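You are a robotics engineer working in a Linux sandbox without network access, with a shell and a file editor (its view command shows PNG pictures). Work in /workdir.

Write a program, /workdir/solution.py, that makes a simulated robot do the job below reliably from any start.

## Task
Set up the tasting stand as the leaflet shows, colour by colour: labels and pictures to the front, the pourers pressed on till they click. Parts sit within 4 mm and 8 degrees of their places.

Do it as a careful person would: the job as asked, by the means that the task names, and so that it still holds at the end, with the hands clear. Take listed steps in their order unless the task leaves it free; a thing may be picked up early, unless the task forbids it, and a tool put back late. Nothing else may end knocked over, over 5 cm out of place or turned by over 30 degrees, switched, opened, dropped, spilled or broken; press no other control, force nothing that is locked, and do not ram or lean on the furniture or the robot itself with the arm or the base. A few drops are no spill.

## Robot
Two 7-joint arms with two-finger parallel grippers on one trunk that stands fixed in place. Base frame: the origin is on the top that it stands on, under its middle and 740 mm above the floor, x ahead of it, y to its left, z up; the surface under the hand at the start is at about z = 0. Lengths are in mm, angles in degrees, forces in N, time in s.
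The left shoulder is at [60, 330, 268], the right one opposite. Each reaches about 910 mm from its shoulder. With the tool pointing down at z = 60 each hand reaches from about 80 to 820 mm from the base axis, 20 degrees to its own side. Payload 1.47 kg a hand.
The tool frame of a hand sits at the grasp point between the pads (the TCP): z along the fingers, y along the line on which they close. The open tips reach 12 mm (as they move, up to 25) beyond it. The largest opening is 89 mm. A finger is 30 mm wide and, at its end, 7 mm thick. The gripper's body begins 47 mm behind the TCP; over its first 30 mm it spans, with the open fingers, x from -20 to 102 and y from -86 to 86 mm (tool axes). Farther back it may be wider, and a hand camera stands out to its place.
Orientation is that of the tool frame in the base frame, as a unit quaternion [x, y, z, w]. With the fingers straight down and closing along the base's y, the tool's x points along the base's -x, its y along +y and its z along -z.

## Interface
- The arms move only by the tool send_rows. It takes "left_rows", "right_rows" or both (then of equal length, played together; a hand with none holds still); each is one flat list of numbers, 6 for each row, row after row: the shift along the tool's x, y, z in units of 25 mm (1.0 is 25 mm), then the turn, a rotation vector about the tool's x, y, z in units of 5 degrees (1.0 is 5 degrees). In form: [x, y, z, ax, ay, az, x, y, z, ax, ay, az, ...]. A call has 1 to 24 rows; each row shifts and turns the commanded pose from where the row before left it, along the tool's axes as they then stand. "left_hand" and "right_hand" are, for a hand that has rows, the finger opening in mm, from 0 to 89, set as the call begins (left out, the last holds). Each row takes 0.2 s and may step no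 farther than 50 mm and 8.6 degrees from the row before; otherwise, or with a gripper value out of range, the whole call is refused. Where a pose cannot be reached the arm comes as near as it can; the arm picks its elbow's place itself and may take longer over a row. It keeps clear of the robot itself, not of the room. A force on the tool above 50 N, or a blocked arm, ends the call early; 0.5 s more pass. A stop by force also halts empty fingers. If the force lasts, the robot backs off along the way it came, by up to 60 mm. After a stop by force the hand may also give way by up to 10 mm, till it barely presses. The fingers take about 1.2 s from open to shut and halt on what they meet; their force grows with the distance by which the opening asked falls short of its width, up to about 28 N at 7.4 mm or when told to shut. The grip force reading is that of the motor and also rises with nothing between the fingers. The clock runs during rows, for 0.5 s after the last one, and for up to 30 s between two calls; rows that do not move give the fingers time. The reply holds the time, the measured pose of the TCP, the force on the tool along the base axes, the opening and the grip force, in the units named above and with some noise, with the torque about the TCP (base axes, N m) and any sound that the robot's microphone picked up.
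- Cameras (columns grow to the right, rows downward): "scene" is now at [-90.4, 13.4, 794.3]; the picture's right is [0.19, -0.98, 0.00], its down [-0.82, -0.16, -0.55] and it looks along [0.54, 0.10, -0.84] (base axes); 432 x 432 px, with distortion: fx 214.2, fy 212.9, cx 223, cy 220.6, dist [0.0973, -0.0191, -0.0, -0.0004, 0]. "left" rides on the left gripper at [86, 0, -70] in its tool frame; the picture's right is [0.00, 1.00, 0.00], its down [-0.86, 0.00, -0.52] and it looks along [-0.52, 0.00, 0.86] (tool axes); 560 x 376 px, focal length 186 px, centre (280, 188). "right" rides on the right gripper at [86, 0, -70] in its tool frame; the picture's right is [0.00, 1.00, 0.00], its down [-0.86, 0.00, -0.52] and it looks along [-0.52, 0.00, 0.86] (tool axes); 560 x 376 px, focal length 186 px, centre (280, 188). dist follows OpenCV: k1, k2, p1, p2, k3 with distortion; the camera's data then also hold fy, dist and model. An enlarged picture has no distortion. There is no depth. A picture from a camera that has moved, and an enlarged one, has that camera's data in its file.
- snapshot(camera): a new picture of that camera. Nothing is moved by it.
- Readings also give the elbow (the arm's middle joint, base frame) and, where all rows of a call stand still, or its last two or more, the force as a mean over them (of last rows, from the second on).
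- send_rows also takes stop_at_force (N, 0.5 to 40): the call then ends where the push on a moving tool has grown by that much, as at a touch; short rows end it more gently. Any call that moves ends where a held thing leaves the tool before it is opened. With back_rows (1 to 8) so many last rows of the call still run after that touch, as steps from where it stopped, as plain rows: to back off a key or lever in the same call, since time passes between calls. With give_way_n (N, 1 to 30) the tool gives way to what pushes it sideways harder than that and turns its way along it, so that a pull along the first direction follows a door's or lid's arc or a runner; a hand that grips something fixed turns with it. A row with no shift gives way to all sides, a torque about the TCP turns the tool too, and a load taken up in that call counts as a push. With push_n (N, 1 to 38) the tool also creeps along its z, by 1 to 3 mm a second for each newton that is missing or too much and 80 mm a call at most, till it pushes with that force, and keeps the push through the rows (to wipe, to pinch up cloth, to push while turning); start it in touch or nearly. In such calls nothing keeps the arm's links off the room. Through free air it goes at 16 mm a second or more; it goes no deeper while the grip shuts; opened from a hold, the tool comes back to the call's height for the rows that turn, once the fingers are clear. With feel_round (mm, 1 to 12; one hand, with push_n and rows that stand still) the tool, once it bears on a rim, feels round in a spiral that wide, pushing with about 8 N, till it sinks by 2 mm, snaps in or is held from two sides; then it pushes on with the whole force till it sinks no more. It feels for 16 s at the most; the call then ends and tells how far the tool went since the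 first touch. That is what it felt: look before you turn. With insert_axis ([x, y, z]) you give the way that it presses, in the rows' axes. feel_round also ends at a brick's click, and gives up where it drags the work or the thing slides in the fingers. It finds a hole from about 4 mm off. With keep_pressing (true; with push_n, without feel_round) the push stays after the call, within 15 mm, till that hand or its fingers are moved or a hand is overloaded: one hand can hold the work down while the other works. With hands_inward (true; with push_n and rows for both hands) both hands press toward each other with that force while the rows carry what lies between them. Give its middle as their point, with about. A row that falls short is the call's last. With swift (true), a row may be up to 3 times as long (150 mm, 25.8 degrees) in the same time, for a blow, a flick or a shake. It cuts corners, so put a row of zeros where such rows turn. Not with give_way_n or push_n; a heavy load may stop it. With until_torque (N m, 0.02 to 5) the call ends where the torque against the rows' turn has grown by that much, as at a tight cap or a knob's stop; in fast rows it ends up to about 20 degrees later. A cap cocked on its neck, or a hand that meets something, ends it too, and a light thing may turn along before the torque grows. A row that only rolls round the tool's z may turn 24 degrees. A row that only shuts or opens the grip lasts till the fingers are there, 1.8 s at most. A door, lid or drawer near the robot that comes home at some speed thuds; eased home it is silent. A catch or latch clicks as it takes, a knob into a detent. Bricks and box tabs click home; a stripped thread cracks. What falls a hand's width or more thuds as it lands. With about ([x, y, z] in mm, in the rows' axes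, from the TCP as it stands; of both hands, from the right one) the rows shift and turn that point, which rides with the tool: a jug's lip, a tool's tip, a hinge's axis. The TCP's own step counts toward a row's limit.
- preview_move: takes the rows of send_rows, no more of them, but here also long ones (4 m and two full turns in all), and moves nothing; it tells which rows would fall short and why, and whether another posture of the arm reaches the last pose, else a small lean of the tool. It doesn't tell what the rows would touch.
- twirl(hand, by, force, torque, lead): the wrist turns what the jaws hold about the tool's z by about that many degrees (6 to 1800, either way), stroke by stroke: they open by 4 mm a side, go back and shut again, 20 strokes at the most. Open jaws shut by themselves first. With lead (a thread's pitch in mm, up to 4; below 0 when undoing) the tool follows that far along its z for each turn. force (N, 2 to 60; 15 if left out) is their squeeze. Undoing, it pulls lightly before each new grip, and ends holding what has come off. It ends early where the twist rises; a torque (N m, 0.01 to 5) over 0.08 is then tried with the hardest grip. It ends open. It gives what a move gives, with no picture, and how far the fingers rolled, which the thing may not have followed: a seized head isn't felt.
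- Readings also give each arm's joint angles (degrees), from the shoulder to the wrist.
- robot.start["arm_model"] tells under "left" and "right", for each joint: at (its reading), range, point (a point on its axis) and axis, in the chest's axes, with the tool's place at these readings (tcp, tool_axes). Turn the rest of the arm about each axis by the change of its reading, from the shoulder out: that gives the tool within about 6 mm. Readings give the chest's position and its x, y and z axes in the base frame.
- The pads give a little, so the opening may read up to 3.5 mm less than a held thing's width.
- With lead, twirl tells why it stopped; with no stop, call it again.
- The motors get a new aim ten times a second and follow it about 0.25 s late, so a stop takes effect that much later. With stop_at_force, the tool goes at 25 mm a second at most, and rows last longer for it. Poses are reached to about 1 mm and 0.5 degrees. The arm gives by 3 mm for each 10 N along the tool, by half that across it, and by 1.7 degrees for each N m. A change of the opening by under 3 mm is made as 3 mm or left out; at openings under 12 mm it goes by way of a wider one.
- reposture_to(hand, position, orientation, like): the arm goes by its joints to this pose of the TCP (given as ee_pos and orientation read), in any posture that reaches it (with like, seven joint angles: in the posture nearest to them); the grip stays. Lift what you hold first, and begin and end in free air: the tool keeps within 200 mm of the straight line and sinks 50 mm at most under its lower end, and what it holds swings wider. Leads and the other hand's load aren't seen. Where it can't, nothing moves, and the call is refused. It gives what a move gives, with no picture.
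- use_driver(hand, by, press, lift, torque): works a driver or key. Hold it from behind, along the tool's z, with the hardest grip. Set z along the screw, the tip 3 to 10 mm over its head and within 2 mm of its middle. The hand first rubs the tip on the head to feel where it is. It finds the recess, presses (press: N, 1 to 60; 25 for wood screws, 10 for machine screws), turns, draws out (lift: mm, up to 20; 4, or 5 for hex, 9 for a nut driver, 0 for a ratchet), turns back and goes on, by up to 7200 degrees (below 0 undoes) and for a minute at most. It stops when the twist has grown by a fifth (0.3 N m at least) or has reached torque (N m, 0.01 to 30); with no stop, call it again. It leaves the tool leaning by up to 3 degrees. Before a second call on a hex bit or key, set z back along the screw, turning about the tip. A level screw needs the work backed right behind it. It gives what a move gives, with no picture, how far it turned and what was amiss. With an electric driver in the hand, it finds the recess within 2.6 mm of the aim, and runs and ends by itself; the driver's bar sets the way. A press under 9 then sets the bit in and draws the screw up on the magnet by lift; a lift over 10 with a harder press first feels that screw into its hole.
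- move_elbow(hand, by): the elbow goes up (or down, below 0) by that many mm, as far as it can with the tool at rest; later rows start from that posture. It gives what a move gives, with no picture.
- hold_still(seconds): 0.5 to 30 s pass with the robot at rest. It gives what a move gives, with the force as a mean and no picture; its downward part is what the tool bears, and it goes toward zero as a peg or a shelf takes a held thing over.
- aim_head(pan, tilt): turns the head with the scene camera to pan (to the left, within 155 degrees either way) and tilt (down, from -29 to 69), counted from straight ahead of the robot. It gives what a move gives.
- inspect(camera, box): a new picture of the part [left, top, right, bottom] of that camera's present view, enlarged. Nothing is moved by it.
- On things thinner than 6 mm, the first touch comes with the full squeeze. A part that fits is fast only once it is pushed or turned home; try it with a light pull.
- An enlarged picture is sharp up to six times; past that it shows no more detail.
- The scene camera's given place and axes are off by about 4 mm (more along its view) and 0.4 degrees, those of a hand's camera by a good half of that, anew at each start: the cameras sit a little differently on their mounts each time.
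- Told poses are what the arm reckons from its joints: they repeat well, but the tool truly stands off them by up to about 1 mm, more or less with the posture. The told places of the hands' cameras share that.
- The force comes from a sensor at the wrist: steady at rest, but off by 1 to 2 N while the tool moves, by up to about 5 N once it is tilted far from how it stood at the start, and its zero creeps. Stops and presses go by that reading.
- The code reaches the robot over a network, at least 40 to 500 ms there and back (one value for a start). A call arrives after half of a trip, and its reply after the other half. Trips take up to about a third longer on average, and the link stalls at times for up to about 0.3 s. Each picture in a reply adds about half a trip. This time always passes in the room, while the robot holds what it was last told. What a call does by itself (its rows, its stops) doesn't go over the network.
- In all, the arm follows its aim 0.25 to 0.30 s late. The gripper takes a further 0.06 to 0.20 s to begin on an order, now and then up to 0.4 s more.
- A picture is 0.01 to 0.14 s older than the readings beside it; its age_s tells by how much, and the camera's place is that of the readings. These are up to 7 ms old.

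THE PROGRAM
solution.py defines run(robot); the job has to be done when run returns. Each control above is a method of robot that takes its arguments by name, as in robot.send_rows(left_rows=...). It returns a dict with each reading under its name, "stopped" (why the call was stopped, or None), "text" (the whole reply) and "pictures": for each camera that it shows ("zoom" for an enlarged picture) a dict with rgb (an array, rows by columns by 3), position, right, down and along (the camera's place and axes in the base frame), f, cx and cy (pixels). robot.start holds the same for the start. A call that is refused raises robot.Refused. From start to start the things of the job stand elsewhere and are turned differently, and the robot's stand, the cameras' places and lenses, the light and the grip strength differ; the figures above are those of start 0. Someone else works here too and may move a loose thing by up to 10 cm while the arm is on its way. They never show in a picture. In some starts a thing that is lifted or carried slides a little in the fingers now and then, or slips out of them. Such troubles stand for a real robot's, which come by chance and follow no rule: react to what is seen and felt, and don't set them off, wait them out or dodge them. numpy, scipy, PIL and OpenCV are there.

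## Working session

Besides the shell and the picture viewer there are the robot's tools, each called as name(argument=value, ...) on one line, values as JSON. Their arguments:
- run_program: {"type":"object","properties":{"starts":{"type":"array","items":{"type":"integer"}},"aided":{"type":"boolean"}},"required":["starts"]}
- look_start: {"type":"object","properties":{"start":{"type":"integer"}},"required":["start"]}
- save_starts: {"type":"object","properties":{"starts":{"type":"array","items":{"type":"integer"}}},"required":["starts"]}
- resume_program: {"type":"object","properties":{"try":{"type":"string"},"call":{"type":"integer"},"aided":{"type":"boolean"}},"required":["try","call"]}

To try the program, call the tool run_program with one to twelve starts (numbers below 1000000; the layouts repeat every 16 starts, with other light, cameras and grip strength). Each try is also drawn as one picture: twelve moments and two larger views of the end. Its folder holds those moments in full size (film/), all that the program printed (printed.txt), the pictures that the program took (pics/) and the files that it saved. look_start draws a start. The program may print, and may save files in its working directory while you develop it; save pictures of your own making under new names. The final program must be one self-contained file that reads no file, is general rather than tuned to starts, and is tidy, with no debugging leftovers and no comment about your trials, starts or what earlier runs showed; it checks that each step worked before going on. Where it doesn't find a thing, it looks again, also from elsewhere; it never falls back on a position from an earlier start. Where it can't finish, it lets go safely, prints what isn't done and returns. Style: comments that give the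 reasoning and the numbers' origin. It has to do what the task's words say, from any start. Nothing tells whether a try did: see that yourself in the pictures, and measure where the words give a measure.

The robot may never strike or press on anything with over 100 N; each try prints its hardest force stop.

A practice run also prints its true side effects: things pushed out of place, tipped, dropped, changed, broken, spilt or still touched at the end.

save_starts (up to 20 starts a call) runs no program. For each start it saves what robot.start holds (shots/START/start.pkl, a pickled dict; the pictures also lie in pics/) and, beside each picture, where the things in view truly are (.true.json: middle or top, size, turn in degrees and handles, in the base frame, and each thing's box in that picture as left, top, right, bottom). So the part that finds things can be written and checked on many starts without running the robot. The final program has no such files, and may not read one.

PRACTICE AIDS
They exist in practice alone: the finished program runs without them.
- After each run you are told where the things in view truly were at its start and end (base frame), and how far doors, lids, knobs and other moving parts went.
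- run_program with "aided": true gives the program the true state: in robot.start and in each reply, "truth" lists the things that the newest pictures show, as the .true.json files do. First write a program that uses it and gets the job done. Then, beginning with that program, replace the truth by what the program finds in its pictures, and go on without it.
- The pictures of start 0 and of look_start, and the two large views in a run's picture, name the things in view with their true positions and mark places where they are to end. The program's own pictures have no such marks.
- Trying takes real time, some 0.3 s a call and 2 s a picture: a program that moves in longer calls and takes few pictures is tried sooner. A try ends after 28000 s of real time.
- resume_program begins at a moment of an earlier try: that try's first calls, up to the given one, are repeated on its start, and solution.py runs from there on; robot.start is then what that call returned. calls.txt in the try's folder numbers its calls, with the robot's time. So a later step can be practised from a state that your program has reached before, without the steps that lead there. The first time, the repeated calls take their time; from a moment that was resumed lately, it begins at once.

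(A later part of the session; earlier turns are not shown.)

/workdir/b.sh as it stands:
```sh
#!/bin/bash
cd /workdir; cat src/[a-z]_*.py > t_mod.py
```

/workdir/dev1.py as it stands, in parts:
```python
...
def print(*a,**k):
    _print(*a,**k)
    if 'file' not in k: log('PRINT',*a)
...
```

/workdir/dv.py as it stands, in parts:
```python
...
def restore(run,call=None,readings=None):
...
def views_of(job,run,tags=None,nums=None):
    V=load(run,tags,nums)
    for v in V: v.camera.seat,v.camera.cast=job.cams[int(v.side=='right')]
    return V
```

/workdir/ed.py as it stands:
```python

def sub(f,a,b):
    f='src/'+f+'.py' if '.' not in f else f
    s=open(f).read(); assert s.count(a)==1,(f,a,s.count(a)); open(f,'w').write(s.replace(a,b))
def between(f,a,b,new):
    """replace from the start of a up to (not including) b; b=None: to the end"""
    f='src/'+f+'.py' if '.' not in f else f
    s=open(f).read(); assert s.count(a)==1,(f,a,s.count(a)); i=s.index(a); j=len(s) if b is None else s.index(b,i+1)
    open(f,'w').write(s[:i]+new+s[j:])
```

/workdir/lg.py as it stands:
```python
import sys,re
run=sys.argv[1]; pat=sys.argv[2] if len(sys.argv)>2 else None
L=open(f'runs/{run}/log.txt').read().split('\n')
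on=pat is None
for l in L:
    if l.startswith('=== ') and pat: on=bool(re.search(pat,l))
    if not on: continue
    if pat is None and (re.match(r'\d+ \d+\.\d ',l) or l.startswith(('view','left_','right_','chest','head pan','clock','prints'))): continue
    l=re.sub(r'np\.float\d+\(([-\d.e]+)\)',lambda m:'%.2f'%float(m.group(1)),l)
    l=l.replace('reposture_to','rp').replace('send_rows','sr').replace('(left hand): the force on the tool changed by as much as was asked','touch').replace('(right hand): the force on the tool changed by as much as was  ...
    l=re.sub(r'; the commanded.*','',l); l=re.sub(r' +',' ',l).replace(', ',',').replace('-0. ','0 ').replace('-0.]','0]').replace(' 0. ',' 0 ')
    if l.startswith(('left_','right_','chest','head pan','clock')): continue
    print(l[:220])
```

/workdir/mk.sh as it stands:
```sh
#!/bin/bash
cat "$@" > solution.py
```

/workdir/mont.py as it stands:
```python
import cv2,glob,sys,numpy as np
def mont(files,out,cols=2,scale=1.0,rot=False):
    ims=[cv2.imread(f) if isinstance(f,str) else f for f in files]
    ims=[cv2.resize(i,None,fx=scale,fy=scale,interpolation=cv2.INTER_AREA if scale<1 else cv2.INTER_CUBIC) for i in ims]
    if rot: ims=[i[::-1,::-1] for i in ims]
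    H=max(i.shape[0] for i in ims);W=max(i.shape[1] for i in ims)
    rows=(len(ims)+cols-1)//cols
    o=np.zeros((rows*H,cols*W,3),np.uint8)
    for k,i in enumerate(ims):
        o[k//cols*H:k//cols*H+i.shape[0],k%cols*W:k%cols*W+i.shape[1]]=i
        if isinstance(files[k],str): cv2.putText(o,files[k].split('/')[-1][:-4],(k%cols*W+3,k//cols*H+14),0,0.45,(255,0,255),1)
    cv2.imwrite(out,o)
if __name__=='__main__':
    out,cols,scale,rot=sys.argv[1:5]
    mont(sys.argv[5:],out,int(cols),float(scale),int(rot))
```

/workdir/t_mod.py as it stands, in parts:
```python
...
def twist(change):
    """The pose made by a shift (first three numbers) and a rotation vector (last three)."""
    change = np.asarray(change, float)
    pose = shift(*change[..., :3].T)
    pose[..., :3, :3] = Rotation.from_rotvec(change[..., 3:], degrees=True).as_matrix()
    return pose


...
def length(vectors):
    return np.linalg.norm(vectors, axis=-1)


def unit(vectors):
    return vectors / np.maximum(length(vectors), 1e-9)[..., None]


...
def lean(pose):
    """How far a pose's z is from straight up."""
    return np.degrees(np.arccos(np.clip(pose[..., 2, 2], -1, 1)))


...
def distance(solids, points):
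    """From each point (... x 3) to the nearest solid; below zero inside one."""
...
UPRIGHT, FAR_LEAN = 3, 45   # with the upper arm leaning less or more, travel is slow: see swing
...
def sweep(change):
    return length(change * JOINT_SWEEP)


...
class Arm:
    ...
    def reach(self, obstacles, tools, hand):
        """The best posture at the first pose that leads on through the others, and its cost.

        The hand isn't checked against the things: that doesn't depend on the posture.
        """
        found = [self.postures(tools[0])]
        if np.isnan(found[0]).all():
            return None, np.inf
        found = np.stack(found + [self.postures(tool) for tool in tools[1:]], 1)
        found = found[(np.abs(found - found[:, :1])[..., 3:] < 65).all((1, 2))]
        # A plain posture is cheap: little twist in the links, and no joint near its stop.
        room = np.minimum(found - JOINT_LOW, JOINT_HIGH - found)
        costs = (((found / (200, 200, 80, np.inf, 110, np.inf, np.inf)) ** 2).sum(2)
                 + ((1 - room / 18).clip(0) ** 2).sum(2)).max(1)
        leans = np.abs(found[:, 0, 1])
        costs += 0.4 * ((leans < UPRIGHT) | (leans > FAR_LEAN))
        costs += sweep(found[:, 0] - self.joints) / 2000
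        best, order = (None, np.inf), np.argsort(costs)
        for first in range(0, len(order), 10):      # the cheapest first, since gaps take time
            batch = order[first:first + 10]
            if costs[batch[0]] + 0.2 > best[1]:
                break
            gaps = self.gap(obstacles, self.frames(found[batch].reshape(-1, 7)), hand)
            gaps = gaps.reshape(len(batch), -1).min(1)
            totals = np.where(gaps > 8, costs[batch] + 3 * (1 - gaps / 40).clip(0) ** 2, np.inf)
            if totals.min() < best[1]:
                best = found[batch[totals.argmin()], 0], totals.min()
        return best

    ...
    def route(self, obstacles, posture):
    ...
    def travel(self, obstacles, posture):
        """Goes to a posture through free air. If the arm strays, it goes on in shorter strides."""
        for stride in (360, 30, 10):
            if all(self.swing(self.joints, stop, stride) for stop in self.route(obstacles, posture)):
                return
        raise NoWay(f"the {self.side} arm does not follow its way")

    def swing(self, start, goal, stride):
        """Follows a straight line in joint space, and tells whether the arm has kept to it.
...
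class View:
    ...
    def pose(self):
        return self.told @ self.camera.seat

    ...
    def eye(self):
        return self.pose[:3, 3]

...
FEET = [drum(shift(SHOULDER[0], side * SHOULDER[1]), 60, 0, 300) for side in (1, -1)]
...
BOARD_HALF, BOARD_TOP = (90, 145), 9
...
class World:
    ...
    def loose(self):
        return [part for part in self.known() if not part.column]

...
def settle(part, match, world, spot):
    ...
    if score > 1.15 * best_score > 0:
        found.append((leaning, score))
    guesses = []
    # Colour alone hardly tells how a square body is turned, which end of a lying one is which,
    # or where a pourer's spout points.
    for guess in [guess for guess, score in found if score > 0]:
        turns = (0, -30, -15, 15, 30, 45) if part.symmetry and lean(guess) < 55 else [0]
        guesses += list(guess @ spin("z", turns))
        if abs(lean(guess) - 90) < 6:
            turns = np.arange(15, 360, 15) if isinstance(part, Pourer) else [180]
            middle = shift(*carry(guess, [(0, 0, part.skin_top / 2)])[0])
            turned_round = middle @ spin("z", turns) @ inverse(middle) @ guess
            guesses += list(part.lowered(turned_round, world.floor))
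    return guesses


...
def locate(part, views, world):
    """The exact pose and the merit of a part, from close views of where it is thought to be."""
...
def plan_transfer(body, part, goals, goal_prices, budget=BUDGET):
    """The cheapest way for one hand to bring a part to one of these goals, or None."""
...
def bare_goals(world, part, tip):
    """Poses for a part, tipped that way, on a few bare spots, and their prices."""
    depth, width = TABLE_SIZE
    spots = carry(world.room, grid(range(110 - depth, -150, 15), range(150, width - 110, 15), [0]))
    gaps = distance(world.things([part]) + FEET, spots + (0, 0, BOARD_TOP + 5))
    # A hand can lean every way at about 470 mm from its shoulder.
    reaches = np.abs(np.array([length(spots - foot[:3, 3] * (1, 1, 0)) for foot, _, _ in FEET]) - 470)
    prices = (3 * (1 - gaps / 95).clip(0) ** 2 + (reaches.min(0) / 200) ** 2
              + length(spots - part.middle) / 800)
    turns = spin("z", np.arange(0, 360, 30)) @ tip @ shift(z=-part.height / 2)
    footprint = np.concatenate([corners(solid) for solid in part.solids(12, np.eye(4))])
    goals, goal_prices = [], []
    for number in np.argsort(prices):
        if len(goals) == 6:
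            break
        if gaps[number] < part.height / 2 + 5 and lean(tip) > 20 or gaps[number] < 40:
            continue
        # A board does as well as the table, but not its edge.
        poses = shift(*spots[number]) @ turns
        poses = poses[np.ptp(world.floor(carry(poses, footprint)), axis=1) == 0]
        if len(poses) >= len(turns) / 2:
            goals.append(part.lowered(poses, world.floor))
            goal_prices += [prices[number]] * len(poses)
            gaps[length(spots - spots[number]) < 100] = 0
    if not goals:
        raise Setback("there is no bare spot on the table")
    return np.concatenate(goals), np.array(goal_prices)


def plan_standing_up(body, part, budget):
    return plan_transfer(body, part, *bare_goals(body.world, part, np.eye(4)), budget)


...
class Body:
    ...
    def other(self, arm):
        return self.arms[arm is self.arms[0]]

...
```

View /workdir/v/a.png

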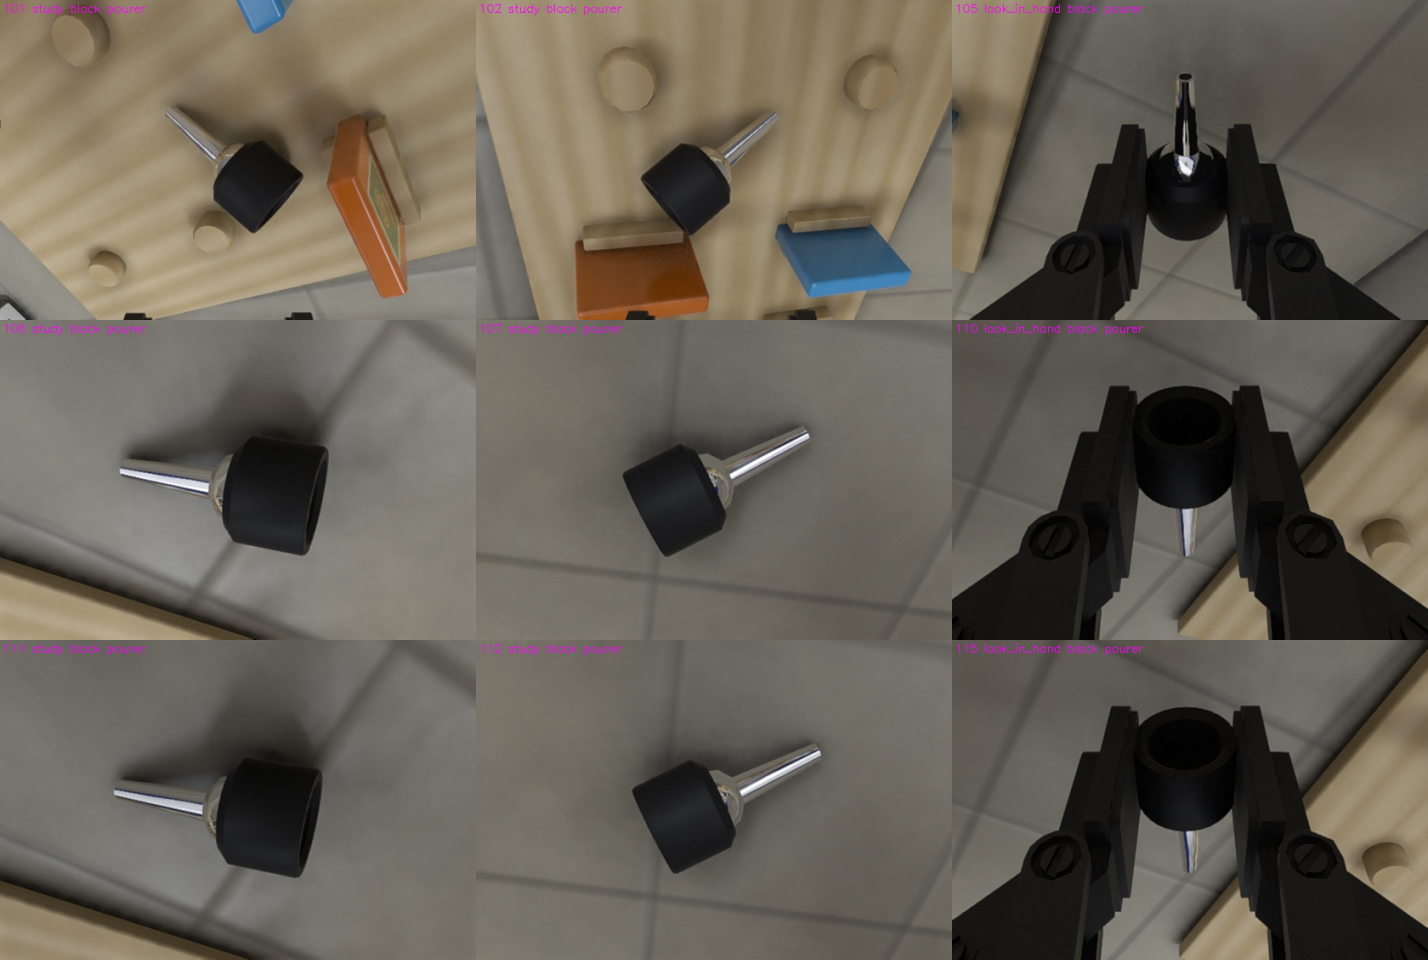

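```bash
cd /workdir && python lg.py 029_start18 "pourer call (360|453)" | cut -c1-190 | grep -v " rp " | grep -v "^ off" | head -90
```

```text
=== advance black pourer call 360 view 75 cpu 161
view 75 study black pourer
view 76 study black pourer
study black pourer 0.7 (0.70,0.68)
 studied err [ 0.4 -0.7 0 ] tilt 0/0 yaw 6/-60
 plan right cost 1.6 w 28 open 46 tilt 0 tcp [ 0 0 28.] goal [390. -52. 126.] lean 0
365 565.0 sr right [569.7,-346.7,129.6] F [0.2,0.1,0.1] w 46.4 0.2 [5,16,2,115,-29,54,-68] {'right_hand': 46.0} 
view 77 glance 
gone [(0.68,'black pourer'),(0.82,'blue tile'),(0.87,'yellow tile')] 3
view 78 take black pourer
hover 0.77 [ 0 -0.2 0 0. 0 0 ]
369 569.6 sr right [569.1,-344.9,94.3] F [-0.2,0.3,0.1] w 46.4 0.0 [-1,18,-1,118,0,44,36] {} 
370 572.7 sr right [569.0,-345.2,37.7] F [-0.1,-0.1,0.0] w 46.4 0.0 [-1,24,-1,119,1,37,37] {'stop_at_force': 8} 
371 574.5 sr right [569.0,-344.2,38.0] F [-0.1,-0.3,0.0] w 28.2 24.7 [0,24,-1,119,1,37,37] {'right_hand': 22.0} 
372 575.3 sr right [569.0,-344.2,38.0] F [-0.2,0.0,0.2] w 28.2 24.1 [0,24,-1,119,1,37,37] {'right_hand': 19.0} 
373 577.2 sr right [568.8,-344.9,109.5] F [-0.3,-0.3,-0.1] w 28.2 24.2 [0,16,-1,117,0,47,37] {} 
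view 79 set_in black pourer
stand 0.85 [-0.1 -0.2 0 0 0 0 ]
view 80 set_in black pourer
neck 0.71 [ 0.3 0.6 0 0 0 0.3]
377 583.3 sr right [389.2,-52.9,190.4] F [0.0,0.0,0.0] w 28.2 23.8 [39,-5,1,129,0,56,-122] {'stop_at_force': 4} 
view 81 look_in_hand black pourer
inhand 0.68 0.74 [ 0 0.1 0.7 0 -2.2 0 ]
 held err [-0.4 0.3 -0.6] tilt 0/0 yaw -152/141
379 585.6 sr right [389.5,-53.2,175.8] F [-0.1,0.5,0.3] w 28.2 24.1 [39,-4,1,130,0,54,-123] {'stop_at_force': 4} 
380 589.5 sr right [389.7,-53.0,156.5] F [0.0,0.2,0.5] w 28.2 24.2 [39,-2,1,132,0,50,-123] {'stop_at_force': 4} stopped in row 16 touch
short 1.5
381 590.3 sr right [390.1,-52.6,156.5] F [-0.9,-0.5,3.9] w 28.2 24.0 [39,-2,1,132,0,50,-123] {} 
382 591.1 sr right [390.0,-52.7,156.4] F [-1.0,-0.5,6.6] w 28.2 23.7 [39,-2,1,132,0,50,-123] {} 
383 592.0 sr right [390.5,-52.3,156.5] F [-1.4,-0.3,10.5] w 28.2 24.3 [39,-2,1,132,0,50,-123] {} 
384 592.8 sr right [390.3,-52.4,156.5] F [-1.7,-0.5,13.5] w 28.2 24.5 [39,-2,1,132,0,50,-123] {} 
385 593.6 sr right [390.1,-52.7,156.0] F [-1.6,-0.7,16.0] w 28.2 24.3 [39,-2,1,132,0,50,-123] {} 
386 594.4 sr right [390.2,-52.6,156.0] F [-2.3,-1.0,19.3] w 28.2 24.2 [39,-2,1,132,0,50,-123] {} 
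387 595.2 sr right [390.2,-52.5,155.8] F [-1.7,-1.5,22.3] w 28.2 24.1 [39,-2,1,132,0,50,-123] {} 
388 596.1 sr right [390.4,-52.7,154.7] F [-1.7,-0.9,22.8] w 28.2 24.7 [39,-2,1,132,0,50,-123] {} 
389 596.9 sr right [390.0,-52.7,153.1] F [-0.3,-0.8,22.3] w 28.2 24.2 [39,-2,1,132,0,50,-123] {} 
390 597.7 sr right [389.7,-53.1,151.6] F [-0.1,1.2,22.8] w 28.2 24.0 [39,-2,1,132,0,49,-123] {} 
391 598.5 sr right [389.6,-52.6,148.9] F [0.3,-0.4,22.3] w 27.5 23.7 [39,-1,1,132,0,49,-123] {} 
392 600.0 sr right [389.0,-53.0,149.2] F [0.5,0.3,1.0] w 27.5 23.0 [39,-1,2,132,0,49,-122] {} 
393 601.0 sr right [389.0,-52.9,149.1] F [0.0,0.6,0.2] w 36.8 0.0 [39,-1,2,132,0,49,-122] {'right_hand': 37.0} 
394 602.8 sr right [389.2,-52.2,229.1] F [0.1,0.3,0.2] w 36.8 0.0 [38,-7,2,124,0,63,-123] {} 
view 82 set_in black pourer
placed 0.73 [-0.7 1. 0.3 0 0 0 ]
 set err [ 0.9 -0.2 -1.7] tilt 0/0 yaw -153/139
396 604.2 sr right [389.2,-52.2,228.9] F [0.0,0.0,0.3] w 15.7 0.0 [38,-7,2,124,0,63,-122] {'right_hand': 16.0} 
398 608.1 sr right [390.1,-52.8,183.4] F [-0.1,0.3,0.1] w 15.7 0.1 [37,-4,3,129,0,55,-107] {'stop_at_force': 4} 
399 610.2 sr right [390.8,-52.1,177.4] F [-0.7,0.0,0.3] w 15.7 0.1 [37,-4,3,130,0,54,-107] {'stop_at_force': 4} stopped in row 7 touch
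400 611.0 sr right [391.1,-51.9,177.3] F [-1.3,-0.3,3.7] w 15.7 0.5 [37,-4,3,130,0,54,-107] {} 
401 611.9 sr right [391.1,-51.9,177.1] F [-1.1,-0.3,7.0] w 16.0 0.3 [37,-4,3,130,0,54,-107] {} 
402 612.7 sr right [391.3,-52.0,177.0] F [-0.9,-0.6,8.7] w 16.0 0.1 [37,-4,3,130,0,54,-108] {} 
403 613.5 sr right [390.9,-52.1,176.7] F [-1.7,-1.9,11.4] w 16.0 1.1 [37,-4,3,130,0,53,-108] {} 
404 614.3 sr right [391.3,-51.6,176.4] F [-1.3,-1.8,14.7] w 17.3 2.2 [37,-3,3,130,0,54,-107] {} 
405 615.2 sr right [391.3,-51.6,176.3] F [-1.6,-2.1,18.2] w 17.6 3.1 [37,-4,3,130,0,53,-107] {} 
406 616.0 sr right [391.5,-51.2,176.3] F [-2.3,-2.4,19.6] w 17.6 3.4 [37,-3,3,130,0,54,-107] {} 
407 616.8 sr right [390.7,-52.3,176.1] F [-1.9,-2.6,22.5] w 18.2 4.0 [37,-4,3,130,0,53,-107] {} 
408 618.2 sr right [391.6,-51.6,175.1] F [-2.3,-2.6,24.5] w 17.3 4.4 [37,-3,3,129,0,54,-107] {} 
 >> heard: snap Fz 24.5
409 619.6 sr right [391.4,-51.8,175.4] F [-0.1,0.3,0.4] w 25.3 1.0 [37,-3,3,130,0,54,-108] {} stopped in row 4 (right hand): the held thing left the tool
410 621.2 sr right [389.7,-53.0,238.8] F [-0.2,0.0,0.2] w 22.4 0.1 [37,-8,3,124,0,64,-108] {'right_hand': 22.0} 
=== advance black pourer call 453 view 95 cpu 175
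view 95 study black pourer
view 96 study black pourer
study black pourer 0.5 (0.50,0.82)
 studied err [-0.6 1.8 2. ] tilt 95/108 yaw -117/-34
 plan right cost 6.6 w 28 open 46 tilt 60 tcp [-17. 0 27.] goal [ 547. -473. 0.] lean 0
458 719.0 sr right [560.4,-485.8,106.5] F [0.3,0.7,0.4] w 46.1 0.0 [-16,13,0,126,-11,30,-144] {'right_hand': 46.0} 
view 97 glance 
gone [(0.83,'blue tile'),(0.91,'black pourer')] 2
view 98 take black pourer
hover 0.49 [ 0 0. -0.3 0.7 0 0.1]
462 723.4 sr right [549.4,-464.6,65.4] F [-0.2,0.3,0.1] w 46.1 0.0 [9,31,-13,107,-30,61,-49] {} 
463 725.6 sr right [548.0,-464.7,30.7] F [0.0,0.7,0.1] w 46.1 0.1 [8,35,-13,107,-31,57,-47] {'stop_at_force': 8} 
464 727.2 sr right [548.0,-464.8,30.6] F [0.0,0.7,0.4] w 27.2 20.3 [8,35,-13,107,-31,57,-47] {'right_hand': 22.0} 
465 728.6 sr right [548.0,-464.8,30.6] F [0.2,0.3,0.4] w 27.2 27.3 [8,35,-13,107,-31,57,-47] {'right_hand': 19.0} 
466 730.2 sr right [548.0,-465.0,81.5] F [-0.1,0.8,-0.1] w 27.2 27.3 [9,29,-13,107,-30,62,-50] {} 
474 742.0 sr right [555.1,-457.5,51.6] F [-0.2,0.7,-0.1] w 27.2 27.0 [23,52,-24,88,-30,82,137] {'stop_at_force': 4} 
view 99 look_in_hand black pourer
inhand 0.49 0.62 [ 0.2 0 0.5 0 -4.1 0 ]
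 held err [1.4 2.4 2.1] tilt 4/11 yaw -120/162
476 744.3 sr right [555.8,-457.2,37.0] F [-0.2,0.5,0.3] w 27.2 26.8 [23,57,-24,84,-30,84,137] {'stop_at_force': 4} 
477 746.4 sr right [556.2,-458.3,29.8] F [-0.3,0.9,0.5] w 27.2 27.3 [23,58,-24,83,-30,84,138] {'stop_at_force': 4} stopped in row 8 touch
short 3.7
478 747.6 sr right [556.1,-458.2,29.8] F [0.2,0.7,0.3] w 37.1 0.2 [23,58,-24,84,-30,84,138] {'right_hand': 37.0} 
479 749.4 sr right [555.2,-458.1,109.8] F [-0.3,0.6,0.0] w 37.1 0.0 [26,49,-26,86,-32,89,134] {} 
```

```bash
cd /workdir && export OMP_NUM_THREADS=1 && cat > /tmp/e.py <<'EOF'
import sys; sys.path.insert(0,'/workdir')
from ed import *
sub('e_find','''        if abs(lean(guess) - 90) < 6:''','''        if abs(lean(guess) - 90) < 20:''')
sub('b_arm','''        leans = np.abs(found[:, 0, 1])
        costs += 0.4 * ((leans < UPRIGHT) | (leans > FAR_LEAN))
        costs += sweep(found[:, 0] - self.joints) / 2000
''','''        costs += sweep(found[:, 0] - self.joints) / 2000 + 0.4 * (abs(found[:, 0, 1]) > FAR_LEAN)
''')
sub('b_arm','''            if all(self.swing(self.joints, stop, stride) for stop in self.route(obstacles, posture)):
                return
''','''            stops = self.route(obstacles, posture)
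            if all(self.swing(self.joints, stop, stride) for stop in stops):
                return
            # With the upper arm upright, the first and the third joint stand in for each other.
            first, second, third, *others = self.joints - posture
            if abs(posture[1]) < UPRIGHT and np.abs([first + third, second, *others]).max() < 3:
                return
''')
sub('f_plan','''    return plan_transfer(body, part, *bare_goals(body.world, part, np.eye(4)), budget)
''','''    """A transfer that sets a part upright on a bare spot."""
    # So near the table a hand can turn a part up by little more than 90 degrees. A pourer that
    # lay on its spout is then left leaning by 17, from where it rocks onto its foot.
    left_over = np.clip(lean(part.pose) - 90, 0, 18) if isinstance(part, Pourer) else 0
    tip = twist(np.r_[0, 0, 0, left_over * unit(np.cross(part.pose[2, :3], (0, 0, 1)))])
    return plan_transfer(body, part, *bare_goals(body.world, part, tip), budget)
''')
sub('f_plan','''    gaps = distance(world.things([part]) + FEET, spots + (0, 0, BOARD_TOP + 5))
''','''    # If it has been laid out before and to no avail, its own place is not offered again.
    things = world.things([] if part.laid_out and lean(tip) > 20 else [part])
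    gaps = distance(things + FEET, spots + (0, 0, BOARD_TOP + 5))
''')
EOF
python /tmp/e.py && ./b.sh && cat > /tmp/t3.py <<'EOF'
import sys; sys.path.insert(0,'/workdir')
from dv import *
for run,call,n in (('029_start26',462,101),('029_start26',483,106),('029_start26',623,141),('029_start18',410,83),('029_start18',453,95)):
    job=restore(run,call); V=views_of(job,run,['study'],(n,n+1))
    mid=np.mean([v.eye for v in V],0); p=min([p for p in job.world.loose() if p.kind=='pourer'],key=lambda p:length((p.middle-mid)[:2]))
    t0=time.process_time(); p.pose,m=locate(p,V,job.world); t1=time.process_time()
    plan,s=job.plan(p,True)
    print(run,call,round(lean(p.pose)),round(m,2),round(t1-t0,1),round(time.process_time()-t1,1),plan and (plan.arm.side,round(plan.cost,1),round(180-lean(plan.grasp)),plan.goal[:3,3].round(),round(lean(plan.goal)),round(180-lean(p.pose@plan.grasp)),round(180-lean(plan.goal@plan.grasp))))
EOF
python /tmp/t3.py
```

```text
029_start26 462 108 0.82 1.2 0.6 ('right', np.float64(7.3), 45, array([ 544., -477.,    4.]), 18, 63, 27)
029_start26 483 109 0.78 1.2 0.1 ('right', np.float64(4.4), 75, array([ 548., -476.,    4.]), 18, 34, 57)
029_start26 623 109 0.77 1.1 0.1 ('right', np.float64(4.5), 75, array([ 547., -476.,    4.]), 18, 34, 57)
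029_start18 410 108 0.79 1.1 1.0 None
029_start18 453 109 0.8 1.1 0.1 ('right', np.float64(5.3), 45, array([ 543., -466.,    4.]), 18, 64, 27)
```

```bash
cd /workdir && python lg.py 029_start18 "blue cup call 583" | cut -c1-150 | sed -E 's/F \[[^]]*\] //' | awk 'NR<62 || /view|plan|PRINT/' | head -80
```

```text
=== advance blue cup call 583 view 131 cpu 204
584 932.4 rp right [262.6,-137.1,199.7] w 48.3 0.1 [48,-39,1,156,-8,62,-95] dq 0 
585 935.1 rp right [499.3,-185.5,583.3] w 48.3 0.0 [20,-24,0,99,-4,64,-92] dq 1 
586 937.1 rp right [448.0,-398.5,929.1] w 48.3 0.0 [-8,-8,-2,41,-1,66,-90] dq 2 
587 941.4 rp left [152.1,-21.4,1022.2] w 45.4 0.0 [103,-9,-24,43,14,42,19] dq 4 
588 944.5 rp left [-143.5,197.7,1107.3] w 45.1 0.1 [114,-4,48,46,35,-26,130] dq 4 
589 946.5 rp left [-514.9,78.1,561.7] w 45.1 0.1 [114,-8,40,102,18,19,140] dq 3 
590 948.5 rp left [-62.6,219.3,64.7] w 45.1 0.0 [118,-11,29,160,-2,65,152] dq 4 
view 131 study blue cup
the left arm has no clear way
592 963.4 rp left [-461.1,-11.1,426.6] w 45.1 0.1 [67,-16,75,112,20,21,161] dq 3 
593 964.7 rp left [-393.0,-51.0,481.6] w 45.1 0.0 [60,-35,68,109,20,31,152] dq 2 
594 965.9 rp left [-360.7,-56.6,513.7] w 45.1 0.1 [58,-43,65,108,17,36,149] dq 1 
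595 967.6 rp left [-332.4,-51.0,544.8] w 45.1 0.0 [55,-51,61,107,14,40,146] dq 1 
596 968.6 rp left [-309.3,-34.2,575.5] w 45.1 0.1 [53,-58,58,105,11,45,144] dq 4 
597 969.7 rp left [-294.1,-8.1,601.5] w 45.1 0.0 [50,-66,55,103,8,50,141] dq 6 
598 970.8 rp left [-287.2,24.5,620.1] w 45.4 0.2 [48,-74,53,102,4,55,139] dq 8 
599 972.2 rp left [-288.4,63.1,630.0] w 45.1 0.1 [58,-65,60,99,-24,63,153] dq 35 STRAY [ 41. -87. 47. 100. 11. 61. 130.] 
600 974.4 rp left [-239.8,70.7,621.9] w 45.4 0.1 [63,-56,66,101,-45,79,159] dq 15 
601 976.4 rp left [-217.1,82.7,648.1] w 45.4 0.0 [66,-48,70,100,-59,90,166] dq 14 
the left arm does not follow its way
602 977.6 rp left [-190.9,111.4,656.7] w 45.1 0.0 [62,-54,68,100,-57,95,164] dq 2 
603 978.6 rp left [-171.5,145.6,661.3] w 45.1 0.1 [59,-59,68,100,-57,101,163] dq 3 
604 979.5 rp left [-159.1,182.4,659.4] w 45.1 0.0 [56,-63,67,99,-57,107,162] dq 3 
605 980.5 rp left [-152.7,221.5,653.1] w 45.1 0.0 [54,-66,68,99,-60,116,162] dq 1 
606 981.4 rp left [-153.4,259.9,639.9] w 45.1 0.0 [51,-71,66,99,-58,121,160] dq 3 
607 982.4 rp left [-159.5,297.4,621.4] w 45.1 0.1 [47,-76,65,98,-58,127,158] dq 3 
608 983.4 rp left [-171.4,330.6,596.6] w 45.1 0.0 [45,-80,65,98,-59,134,157] dq 3 
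609 984.5 rp left [-187.9,359.3,565.1] w 45.1 0.0 [42,-84,64,98,-59,140,156] dq 4 
610 985.8 rp left [-155.3,332.7,564.3] w 45.1 0.0 [40,-83,62,102,-55,138,152] dq 2 
611 987.5 rp left [-120.6,313.0,560.5] w 45.1 0.0 [38,-83,60,106,-50,136,149] dq 4 
612 988.4 rp left [-82.6,296.8,551.8] w 45.1 0.1 [36,-82,57,110,-45,133,146] dq 6 
613 989.9 rp left [-41.0,276.0,556.0] w 45.1 0.1 [37,-80,54,114,-42,127,146] dq 1 
614 990.8 rp left [-0.6,255.6,555.3] w 45.1 0.1 [37,-80,51,117,-39,120,146] dq 2 
615 991.8 rp left [39.0,237.2,549.9] w 45.4 0.1 [38,-78,47,121,-36,113,146] dq 2 
616 992.7 rp left [77.4,218.8,540.0] w 45.1 0.0 [41,-74,44,124,-35,108,149] dq 6 
617 994.0 rp left [90.6,249.5,508.1] w 45.1 0.0 [54,-66,45,131,-41,120,155] dq 11 
the left arm does not follow its way
618 996.7 rp left [83.9,296.9,556.3] w 45.1 0.1 [47,-73,39,126,-45,120,157] dq 0 
619 997.6 rp left [58.9,358.4,593.3] w 45.1 0.1 [40,-81,33,121,-49,120,159] dq 0 
620 998.6 rp left [12.8,423.6,613.2] w 45.1 0.1 [33,-88,27,116,-54,120,161] dq 0 
621 999.6 rp left [-52.1,486.1,612.1] w 45.1 0.1 [27,-95,22,111,-58,120,163] dq 0 
622 1000.6 rp left [-77.1,464.1,674.1] w 45.1 0.2 [21,-89,22,102,-60,114,158] dq 2 
623 1002.2 rp left [-98.5,439.5,732.8] w 45.1 0.1 [52,-57,51,92,-104,149,158] dq 39 STRAY [ 18. -83. 25. 93. -65. 111. 154.] 
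624 1004.3 rp left [30.2,315.0,812.3] w 45.1 0.1 [58,-39,47,79,-93,134,146] dq 8 
625 1005.8 rp left [121.4,165.7,847.8] w 45.1 0.2 [48,-32,39,66,-63,105,132] dq 4 
626 1007.2 rp left [213.6,61.5,849.6] w 45.1 0.1 [45,-20,26,53,-33,89,123] dq 3 
627 1008.6 rp left [277.9,-6.1,890.8] w 45.1 0.0 [51,-6,10,39,-9,75,116] dq 3 
628 1009.9 rp left [420.5,-98.8,795.0] w 45.1 0.1 [46,8,5,42,-1,65,90] dq 5 
629 1011.6 rp right [522.8,-119.7,554.3] w 48.3 0.0 [18,-12,-1,90,18,70,-55] dq 1 
630 1014.2 rp right [208.4,-7.4,228.9] w 48.3 0.2 [45,-15,-1,137,37,75,-22] dq 2 
631 1015.9 rp right [35.4,181.6,88.4] w 48.3 0.0 [40,22,45,129,44,29,-8] dq 0 
view 132 study blue cup
study blue cup 0.76 (0.76,0.92)
 studied err [-0.8 0.7 -1. ] tilt 83/85 yaw 131/-136
 plan left cost 8.7 w 50 open 68 tilt 90 tcp [-14. 15. 25.] goal [240. 185. 27.] lean 85
633 1020.7 sr left [420.7,-99.9,795.2] w 68.5 0.0 [46,8,5,42,-1,65,91] {'left_hand': 68.0} 
634 1022.6 rp right [209.1,-7.8,228.9] w 48.3 0.0 [45,-15,-1,137,37,75,-22] dq 1 
635 1024.4 rp right [526.7,-123.4,554.7] w 48.3 0.1 [18,-11,-1,89,18,70,-15] dq 0 
636 1026.9 rp right [448.3,-397.7,928.9] w 48.3 0.1 [-7,-8,-2,42,-1,65,-8] dq 3 
637 1031.2 rp left [427.6,74.2,877.3] w 68.5 0.1 [-10,-19,35,66,-14,48,80] dq 0 
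view 133 glance 
view 134 take blue cup
view 135 look_in_hand blue cup
```

```bash
cd /workdir && ./mk.sh t_mod.py dev0.py dev1.py && df -h /workdir | tail -1 && du -sh runs
```

```text
/dev/vda        252G  6.2G   75G   8% /
4.7G	runs
```

run_program(starts=[42,34,30,23], aided=true)

```text
start 42: the program ran to its end; ended at 1200 s after 815 calls; force stops 0; side effects: none; picture: runs/030_start42/film.png
truly, at the start (base frame, mm): tasting stand middle [331.0, -96.0, 19.0], turned -70.0 degrees; yellow sample bottle middle [136.0, 54.0, 72.0], turned -85.0 degrees; yellow picture tile middle [393.0, -469.0, 30.0], turned -55.0 degrees; orange sample bottle middle [291.0, 258.0, 72.0], turned -3.0 degrees; orange liqueur cup middle [113.0, 118.0, 34.0], turned 164.0 degrees; orange picture tile middle [398.0, -355.0, 30.0], turned -55.0 degrees; green sample bottle middle [242.0, 410.0, 18.0], turned -159.0 degrees; green liqueur cup middle [155.0, 213.0, 34.0], turned -60.0 degrees; green picture tile middle [341.0, -396.0, 30.0], turned -55.0 degrees; blue picture tile middle [450.0, -429.0, 30.0], turned -55.0 degrees; black pourer middle [512.0, -275.0, 36.0], turned -55.0 degrees; black pourer middle [564.0, -348.0, 36.0], turned -55.0 degrees; black pourer middle [452.0, -357.0, 20.0], turned -108.0 degrees; black pourer middle [507.0, -389.0, 36.0], turned -55.0 degrees; leaflet middle [567.0, 20.0, 133.0], turned -58.0 degrees; pourer board middle [457.0, -369.0, 10.0], turned -55.0 degrees
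truly, at the end (base frame, mm): tasting stand middle [331.0, -96.0, 19.0], turned -70.0 degrees; yellow sample bottle middle [345.0, 20.0, 77.0], turned -69.0 degrees; yellow liqueur cup middle [289.0, -1.0, 55.0], turned -153.0 degrees; orange sample bottle middle [371.0, -45.0, 77.0], turned -70.0 degrees; orange liqueur cup middle [314.0, -65.0, 55.0], turned 161.0 degrees; orange picture tile middle [259.0, -87.0, 47.0], turned -69.0 degrees; green sample bottle middle [394.0, -111.0, 77.0], turned -70.0 degrees; green liqueur cup middle [338.0, -131.0, 55.0], turned -172.0 degrees; green picture tile middle [283.0, -152.0, 47.0], turned -70.0 degrees; blue sample bottle middle [419.0, -176.0, 77.0], turned -69.0 degrees; blue liqueur cup middle [362.0, -196.0, 55.0], turned 55.0 degrees; blue picture tile middle [308.0, -217.0, 47.0], turned -69.0 degrees; black pourer middle [371.0, -45.0, 153.0], turned 160.0 degrees; black pourer middle [394.0, -111.0, 153.0], turned -59.0 degrees; black pourer middle [419.0, -176.0, 153.0], turned 74.0 degrees; black pourer middle [345.0, 20.0, 153.0], turned -164.0 degrees
the black pourer was not between the fingers
The tasting stand is set up.

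start 34: the program ran to its end; ended at 1250 s after 777 calls; force stops 0; side effects: none; picture: runs/030_start34/film.png
truly, at the start (base frame, mm): tasting stand middle [287.0, -112.0, 19.0], turned -122.0 degrees; yellow sample bottle middle [241.0, 191.0, 72.0], turned -55.0 degrees; yellow picture tile middle [387.0, -449.0, 30.0], turned -60.0 degrees; orange sample bottle middle [280.0, 334.0, 72.0], turned 54.0 degrees; orange picture tile middle [403.0, -336.0, 30.0], turned -60.0 degrees; green sample bottle middle [352.0, 112.0, 18.0], turned -55.0 degrees; green picture tile middle [342.0, -371.0, 30.0], turned -60.0 degrees; blue sample bottle middle [310.0, 213.0, 72.0], turned 44.0 degrees; blue picture tile middle [448.0, -414.0, 30.0], turned -60.0 degrees; black pourer middle [524.0, -266.0, 36.0], turned -60.0 degrees; black pourer middle [569.0, -344.0, 36.0], turned -60.0 degrees; black pourer middle [438.0, -343.0, 20.0], turned -145.0 degrees; black pourer middle [508.0, -379.0, 36.0], turned -60.0 degrees; leaflet middle [556.0, 47.0, 133.0], turned -54.0 degrees; pourer board middle [460.0, -355.0, 10.0], turned -60.0 degrees; bottle board middle [192.0, 205.0, 5.0], turned -57.0 degrees
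truly, at the end (base frame, mm): tasting stand middle [287.0, -112.0, 19.0], turned -122.0 degrees; yellow sample bottle middle [389.0, -52.0, 77.0], turned -122.0 degrees; yellow liqueur cup middle [338.0, -21.0, 55.0], turned 45.0 degrees; yellow picture tile middle [290.0, 11.0, 47.0], turned -123.0 degrees; orange sample bottle middle [352.0, -111.0, 77.0], turned -122.0 degrees; orange liqueur cup middle [302.0, -79.0, 55.0], turned 96.0 degrees; orange picture tile middle [253.0, -47.0, 47.0], turned -122.0 degrees; green sample bottle middle [315.0, -171.0, 77.0], turned -123.0 degrees; green liqueur cup middle [265.0, -137.0, 55.0], turned -55.0 degrees; green picture tile middle [214.0, -107.0, 47.0], turned -122.0 degrees; blue sample bottle middle [277.0, -229.0, 77.0], turned -122.0 degrees; blue liqueur cup middle [227.0, -198.0, 55.0], turned 67.0 degrees; blue picture tile middle [177.0, -166.0, 47.0], turned -122.0 degrees; black pourer middle [352.0, -111.0, 153.0], turned 168.0 degrees; black pourer middle [389.0, -52.0, 153.0], turned 34.0 degrees; black pourer middle [277.0, -229.0, 153.0], turned 119.0 degrees
no hand can get at the black pourer
The tasting stand is set up.

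start 30: the program ran to its end; ended at 1017 s after 710 calls; force stops 0; side effects: none; picture: runs/030_start30/film.png
truly, at the start (base frame, mm): tasting stand middle [297.0, 45.0, 19.0], turned 164.0 degrees; yellow sample bottle middle [295.0, 327.0, 72.0], turned 102.0 degrees; yellow liqueur cup middle [290.0, 252.0, 34.0], turned 37.0 degrees; yellow picture tile middle [296.0, -308.0, 30.0], turned -72.0 degrees; orange sample bottle middle [393.0, 429.0, 72.0], turned -156.0 degrees; orange liqueur cup middle [197.0, 279.0, 34.0], turned -144.0 degrees; orange picture tile middle [335.0, -200.0, 30.0], turned -72.0 degrees; green sample bottle middle [389.0, 178.0, 18.0], turned -74.0 degrees; green liqueur cup middle [261.0, 415.0, 34.0], turned 93.0 degrees; green picture tile middle [268.0, -222.0, 30.0], turned -72.0 degrees; blue sample bottle middle [387.0, 353.0, 72.0], turned -25.0 degrees; blue liqueur cup middle [187.0, 354.0, 34.0], turned -77.0 degrees; blue picture tile middle [362.0, -286.0, 30.0], turned -72.0 degrees; black pourer middle [468.0, -157.0, 36.0], turned -72.0 degrees; black pourer middle [496.0, -243.0, 36.0], turned -72.0 degrees; black pourer middle [401.0, -179.0, 36.0], turned -72.0 degrees
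truly, at the end (base frame, mm): tasting stand middle [297.0, 45.0, 19.0], turned 164.0 degrees; yellow sample bottle middle [383.0, -38.0, 77.0], turned 163.0 degrees; yellow liqueur cup middle [400.0, 21.0, 55.0], turned 177.0 degrees; yellow picture tile middle [415.0, 77.0, 47.0], turned 164.0 degrees; orange sample bottle middle [316.0, -17.0, 77.0], turned 164.0 degrees; orange liqueur cup middle [332.0, 41.0, 55.0], turned 16.0 degrees; orange picture tile middle [350.0, 97.0, 47.0], turned 163.0 degrees; green sample bottle middle [248.0, 2.0, 77.0], turned 164.0 degrees; green liqueur cup middle [266.0, 61.0, 55.0], turned -41.0 degrees; green picture tile middle [282.0, 117.0, 47.0], turned 164.0 degrees; blue sample bottle middle [182.0, 23.0, 77.0], turned 164.0 degrees; blue liqueur cup middle [199.0, 81.0, 55.0], turned 63.0 degrees; blue picture tile middle [215.0, 137.0, 47.0], turned 164.0 degrees; black pourer middle [182.0, 23.0, 153.0], turned -74.0 degrees; black pourer middle [248.0, 2.0, 153.0], turned 4.0 degrees; black pourer middle [383.0, -38.0, 153.0], turned 84.0 degrees
The tasting stand is set up.

start 23: the program ran to its end; ended at 1036 s after 681 calls; force stops 0; side effects: none; picture: runs/030_start23/film.png
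truly, at the start (base frame, mm): tasting stand middle [245.0, 99.0, 19.0], turned 4.0 degrees; yellow sample bottle middle [364.0, 421.0, 72.0], turned 17.0 degrees; yellow liqueur cup middle [266.0, 350.0, 34.0], turned -83.0 degrees; yellow picture tile middle [202.0, -245.0, 30.0], turned -85.0 degrees; orange sample bottle middle [527.0, 468.0, 18.0], turned -87.0 degrees; orange picture tile middle [265.0, -150.0, 30.0], turned -85.0 degrees; green sample bottle middle [352.0, 481.0, 72.0], turned -105.0 degrees; green picture tile middle [195.0, -155.0, 30.0], turned -85.0 degrees; blue sample bottle middle [298.0, 426.0, 72.0], turned -16.0 degrees; blue picture tile middle [272.0, -239.0, 30.0], turned -85.0 degrees; black pourer middle [404.0, -138.0, 36.0], turned -85.0 degrees; black pourer middle [412.0, -228.0, 36.0], turned -85.0 degrees; black pourer middle [335.0, -144.0, 36.0], turned -85.0 degrees; black pourer middle [342.0, -234.0, 36.0], turned -85.0 degrees; leaflet middle [556.0, 113.0, 133.0], turned -85.0 degrees; pourer board middle [308.0, -191.0, 10.0], turned -85.0 degrees
truly, at the end (base frame, mm): tasting stand middle [245.0, 99.0, 19.0], turned 4.0 degrees; yellow sample bottle middle [137.0, 146.0, 77.0], turned 4.0 degrees; yellow liqueur cup middle [140.0, 85.0, 55.0], turned 161.0 degrees; yellow picture tile middle [145.0, 28.0, 47.0], turned 4.0 degrees; orange sample bottle middle [207.0, 150.0, 77.0], turned 4.0 degrees; orange liqueur cup middle [210.0, 91.0, 55.0], turned 177.0 degrees; orange picture tile middle [215.0, 32.0, 47.0], turned 4.0 degrees; green sample bottle middle [277.0, 155.0, 77.0], turned 3.0 degrees; green liqueur cup middle [281.0, 97.0, 55.0], turned -7.0 degrees; green picture tile middle [284.0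, 37.0, 47.0], turned 4.0 degrees; blue sample bottle middle [346.0, 160.0, 77.0], turned 4.0 degrees; blue liqueur cup middle [351.0, 100.0, 55.0], turned 131.0 degrees; blue picture tile middle [354.0, 42.0, 47.0], turned 4.0 degrees; black pourer middle [137.0, 146.0, 153.0], turned 50.0 degrees; black pourer middle [346.0, 160.0, 153.0], turned -81.0 degrees; black pourer middle [207.0, 150.0, 153.0], turned 119.0 degrees
the orange bottle has been moved
the orange cup has been moved
The tasting stand is set up.
```

```bash
cd /workdir && export OMP_NUM_THREADS=1 && python ov.py 030_start42 030_start34 030_start30 030_start23 | grep -vE "REFUSED|room|found|plan " | cut -c1-170; grep -n -B14 -A3 "not between" runs/030_start42/log.txt | cut -c1-170 | sed 's/np.float64//g; s/ \+/ /g'
```

```text
## 030_start42
    the left arm has no clear way
    the left arm has no clear way
    the left arm has no clear way
    the left arm has no clear way
yellow cup call 156 view 20 cpu 154
green bottle call 281 view 52 cpu 172
black pourer call 450 view 91 cpu 192
black pourer call 472 view 96 cpu 195
    PRINT the black pourer was not between the fingers
yellow cup call 544 view 113 cpu 204
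blue tile call 782 view 164 cpu 233
    PRINT The tasting stand is set up.
  min: -F -30 -29 study 0.57 0.61 hover 0.45 0.61 -short -1.8 -1.8 stand 0.76 0.78 placed 0.62 0.68 inspect 0.6 0.62 neck 0.63 0.63 header 0.057 0.083
## 030_start34
    the left arm has no clear way
    the left arm has no clear way
yellow bottle call 124 view 20 cpu 126
    felt
green bottle call 198 view 42 cpu 137
black pourer call 358 view 80 cpu 155
    PRINT no hand can get at the black pourer
orange tile call 362 view 82 cpu 159
     held err [ 0.3 2.8 -5.1] tilt 5/0 yaw 0/0
black pourer call 404 view 92 cpu 166
blue cup call 529 view 128 cpu 193
    the left arm has no clear way
blue tile call 743 view 163 cpu 228
    PRINT The tasting stand is set up.
  min: -F -31 -28 study 0.58 0.59 hover 0.6 0.61 stand 0.76 0.76 -short -20.9 -1.8 placed 0.64 0.65 inspect 0.59 0.6 neck 0.58 0.62 header 0.058 0.084
## 030_start30
yellow bottle call 189 view 25 cpu 149
    gone [(0.16,'blue bottle'),(0.59,'yellow bottle'),(0.77,'green cup')] 6
blue tile call 678 view 141 cpu 213
    PRINT The tasting stand is set up.
  min: -F -30 -30 study 0.56 0.58 hover 0.6 0.63 -short -1.2 -1.2 stand 0.67 0.78 placed 0.65 0.67 inspect 0.57 0.59 neck 0.59 0.63 header 0.057 0.077
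## 030_start23
orange bottle call 183 view 41 cpu 130
    gone [(0.0,'orange bottle')] 1
    PRINT the orange bottle has been moved
orange cup call 457 view 108 cpu 187
    PRINT the orange cup has been moved
blue cup call 511 view 122 cpu 205
orange cup call 547 view 129 cpu 207
blue tile call 648 view 161 cpu 224
    PRINT The tasting stand is set up.
  min: -F -32 -30 study 0.54 0.56 hover 0.1 0.51 stand 0.78 0.79 -short -2.4 -2.1 placed 0.6 0.68 inspect 0.59 0.6 neck 0.59 0.61 header 0.06 0.083
677-gone [(0.86, 'yellow tile'), (0.91, 'black pourer')] 2
678-view 99 take black pourer
679-hover 0.77 [-0.2 0.1 0. 0. -0. -0. ]
680-482 733.4 send_rows right [546.4, -480.6, 84.7] F [0.4, 0.3, 0.3] w 46.4 0.0 [-8, 19, -10, 118, 5, 43, 55] {} 
681- off [-0.1 0.1 -0.5]
682-483 736.4 send_rows right [546.3, -480.3, 28.5] F [0.5, 0.2, 0.1] w 46.4 0.0 [-8, 25, -9, 120, 7, 35, 54] {'stop_at_force': 8} 
683- off [-0.2 0.4 0.1]
684-484 737.7 send_rows right [546.5, -480.4, 28.5] F [0.6, 0.2, 0.5] w 22.4 0.1 [-8, 25, -9, 120, 7, 35, 53] {'right_hand': 22.0} 
685-485 738.9 send_rows right [546.5, -480.4, 28.4] F [0.7, 0.1, 0.4] w 37.2 0.0 [-8, 25, -9, 120, 7, 35, 53] {'right_hand': 37.0} 
686-486 740.7 send_rows right [546.1, -481.2, 108.6] F [0.5, 0.0, -0.1] w 37.2 0.0 [-7, 16, -11, 118, 4, 46, 55] {} 
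687- off [ 0.1 -0.7 0.2]
688-BACK OUT
689-487 742.8 send_rows right [546.6, -480.6, 158.5] F [0.5, -0.1, 0.0] w 37.2 0.1 [-7, 12, -11, 115, 3, 53, 56] {} 
690- off [ 0.5 0.6 -0.1]
691:PRINT the black pourer was not between the fingers
692-488 744.2 reposture_to right [528.8, -526.4, 240.5] F [0.4, 0.0, -0.1] w 37.2 0.1 [-25, 7, -1, 106, 10, 67, 80] dq 2 
693-489 745.9 send_rows right [528.9, -526.6, 240.6] F [0.6, 0.2, 0.0] w 88.8 0.2 [-25, 7, -1, 106, 10, 68, 80] {'right_hand': 89.0} 
694-view 100 look_round 
```

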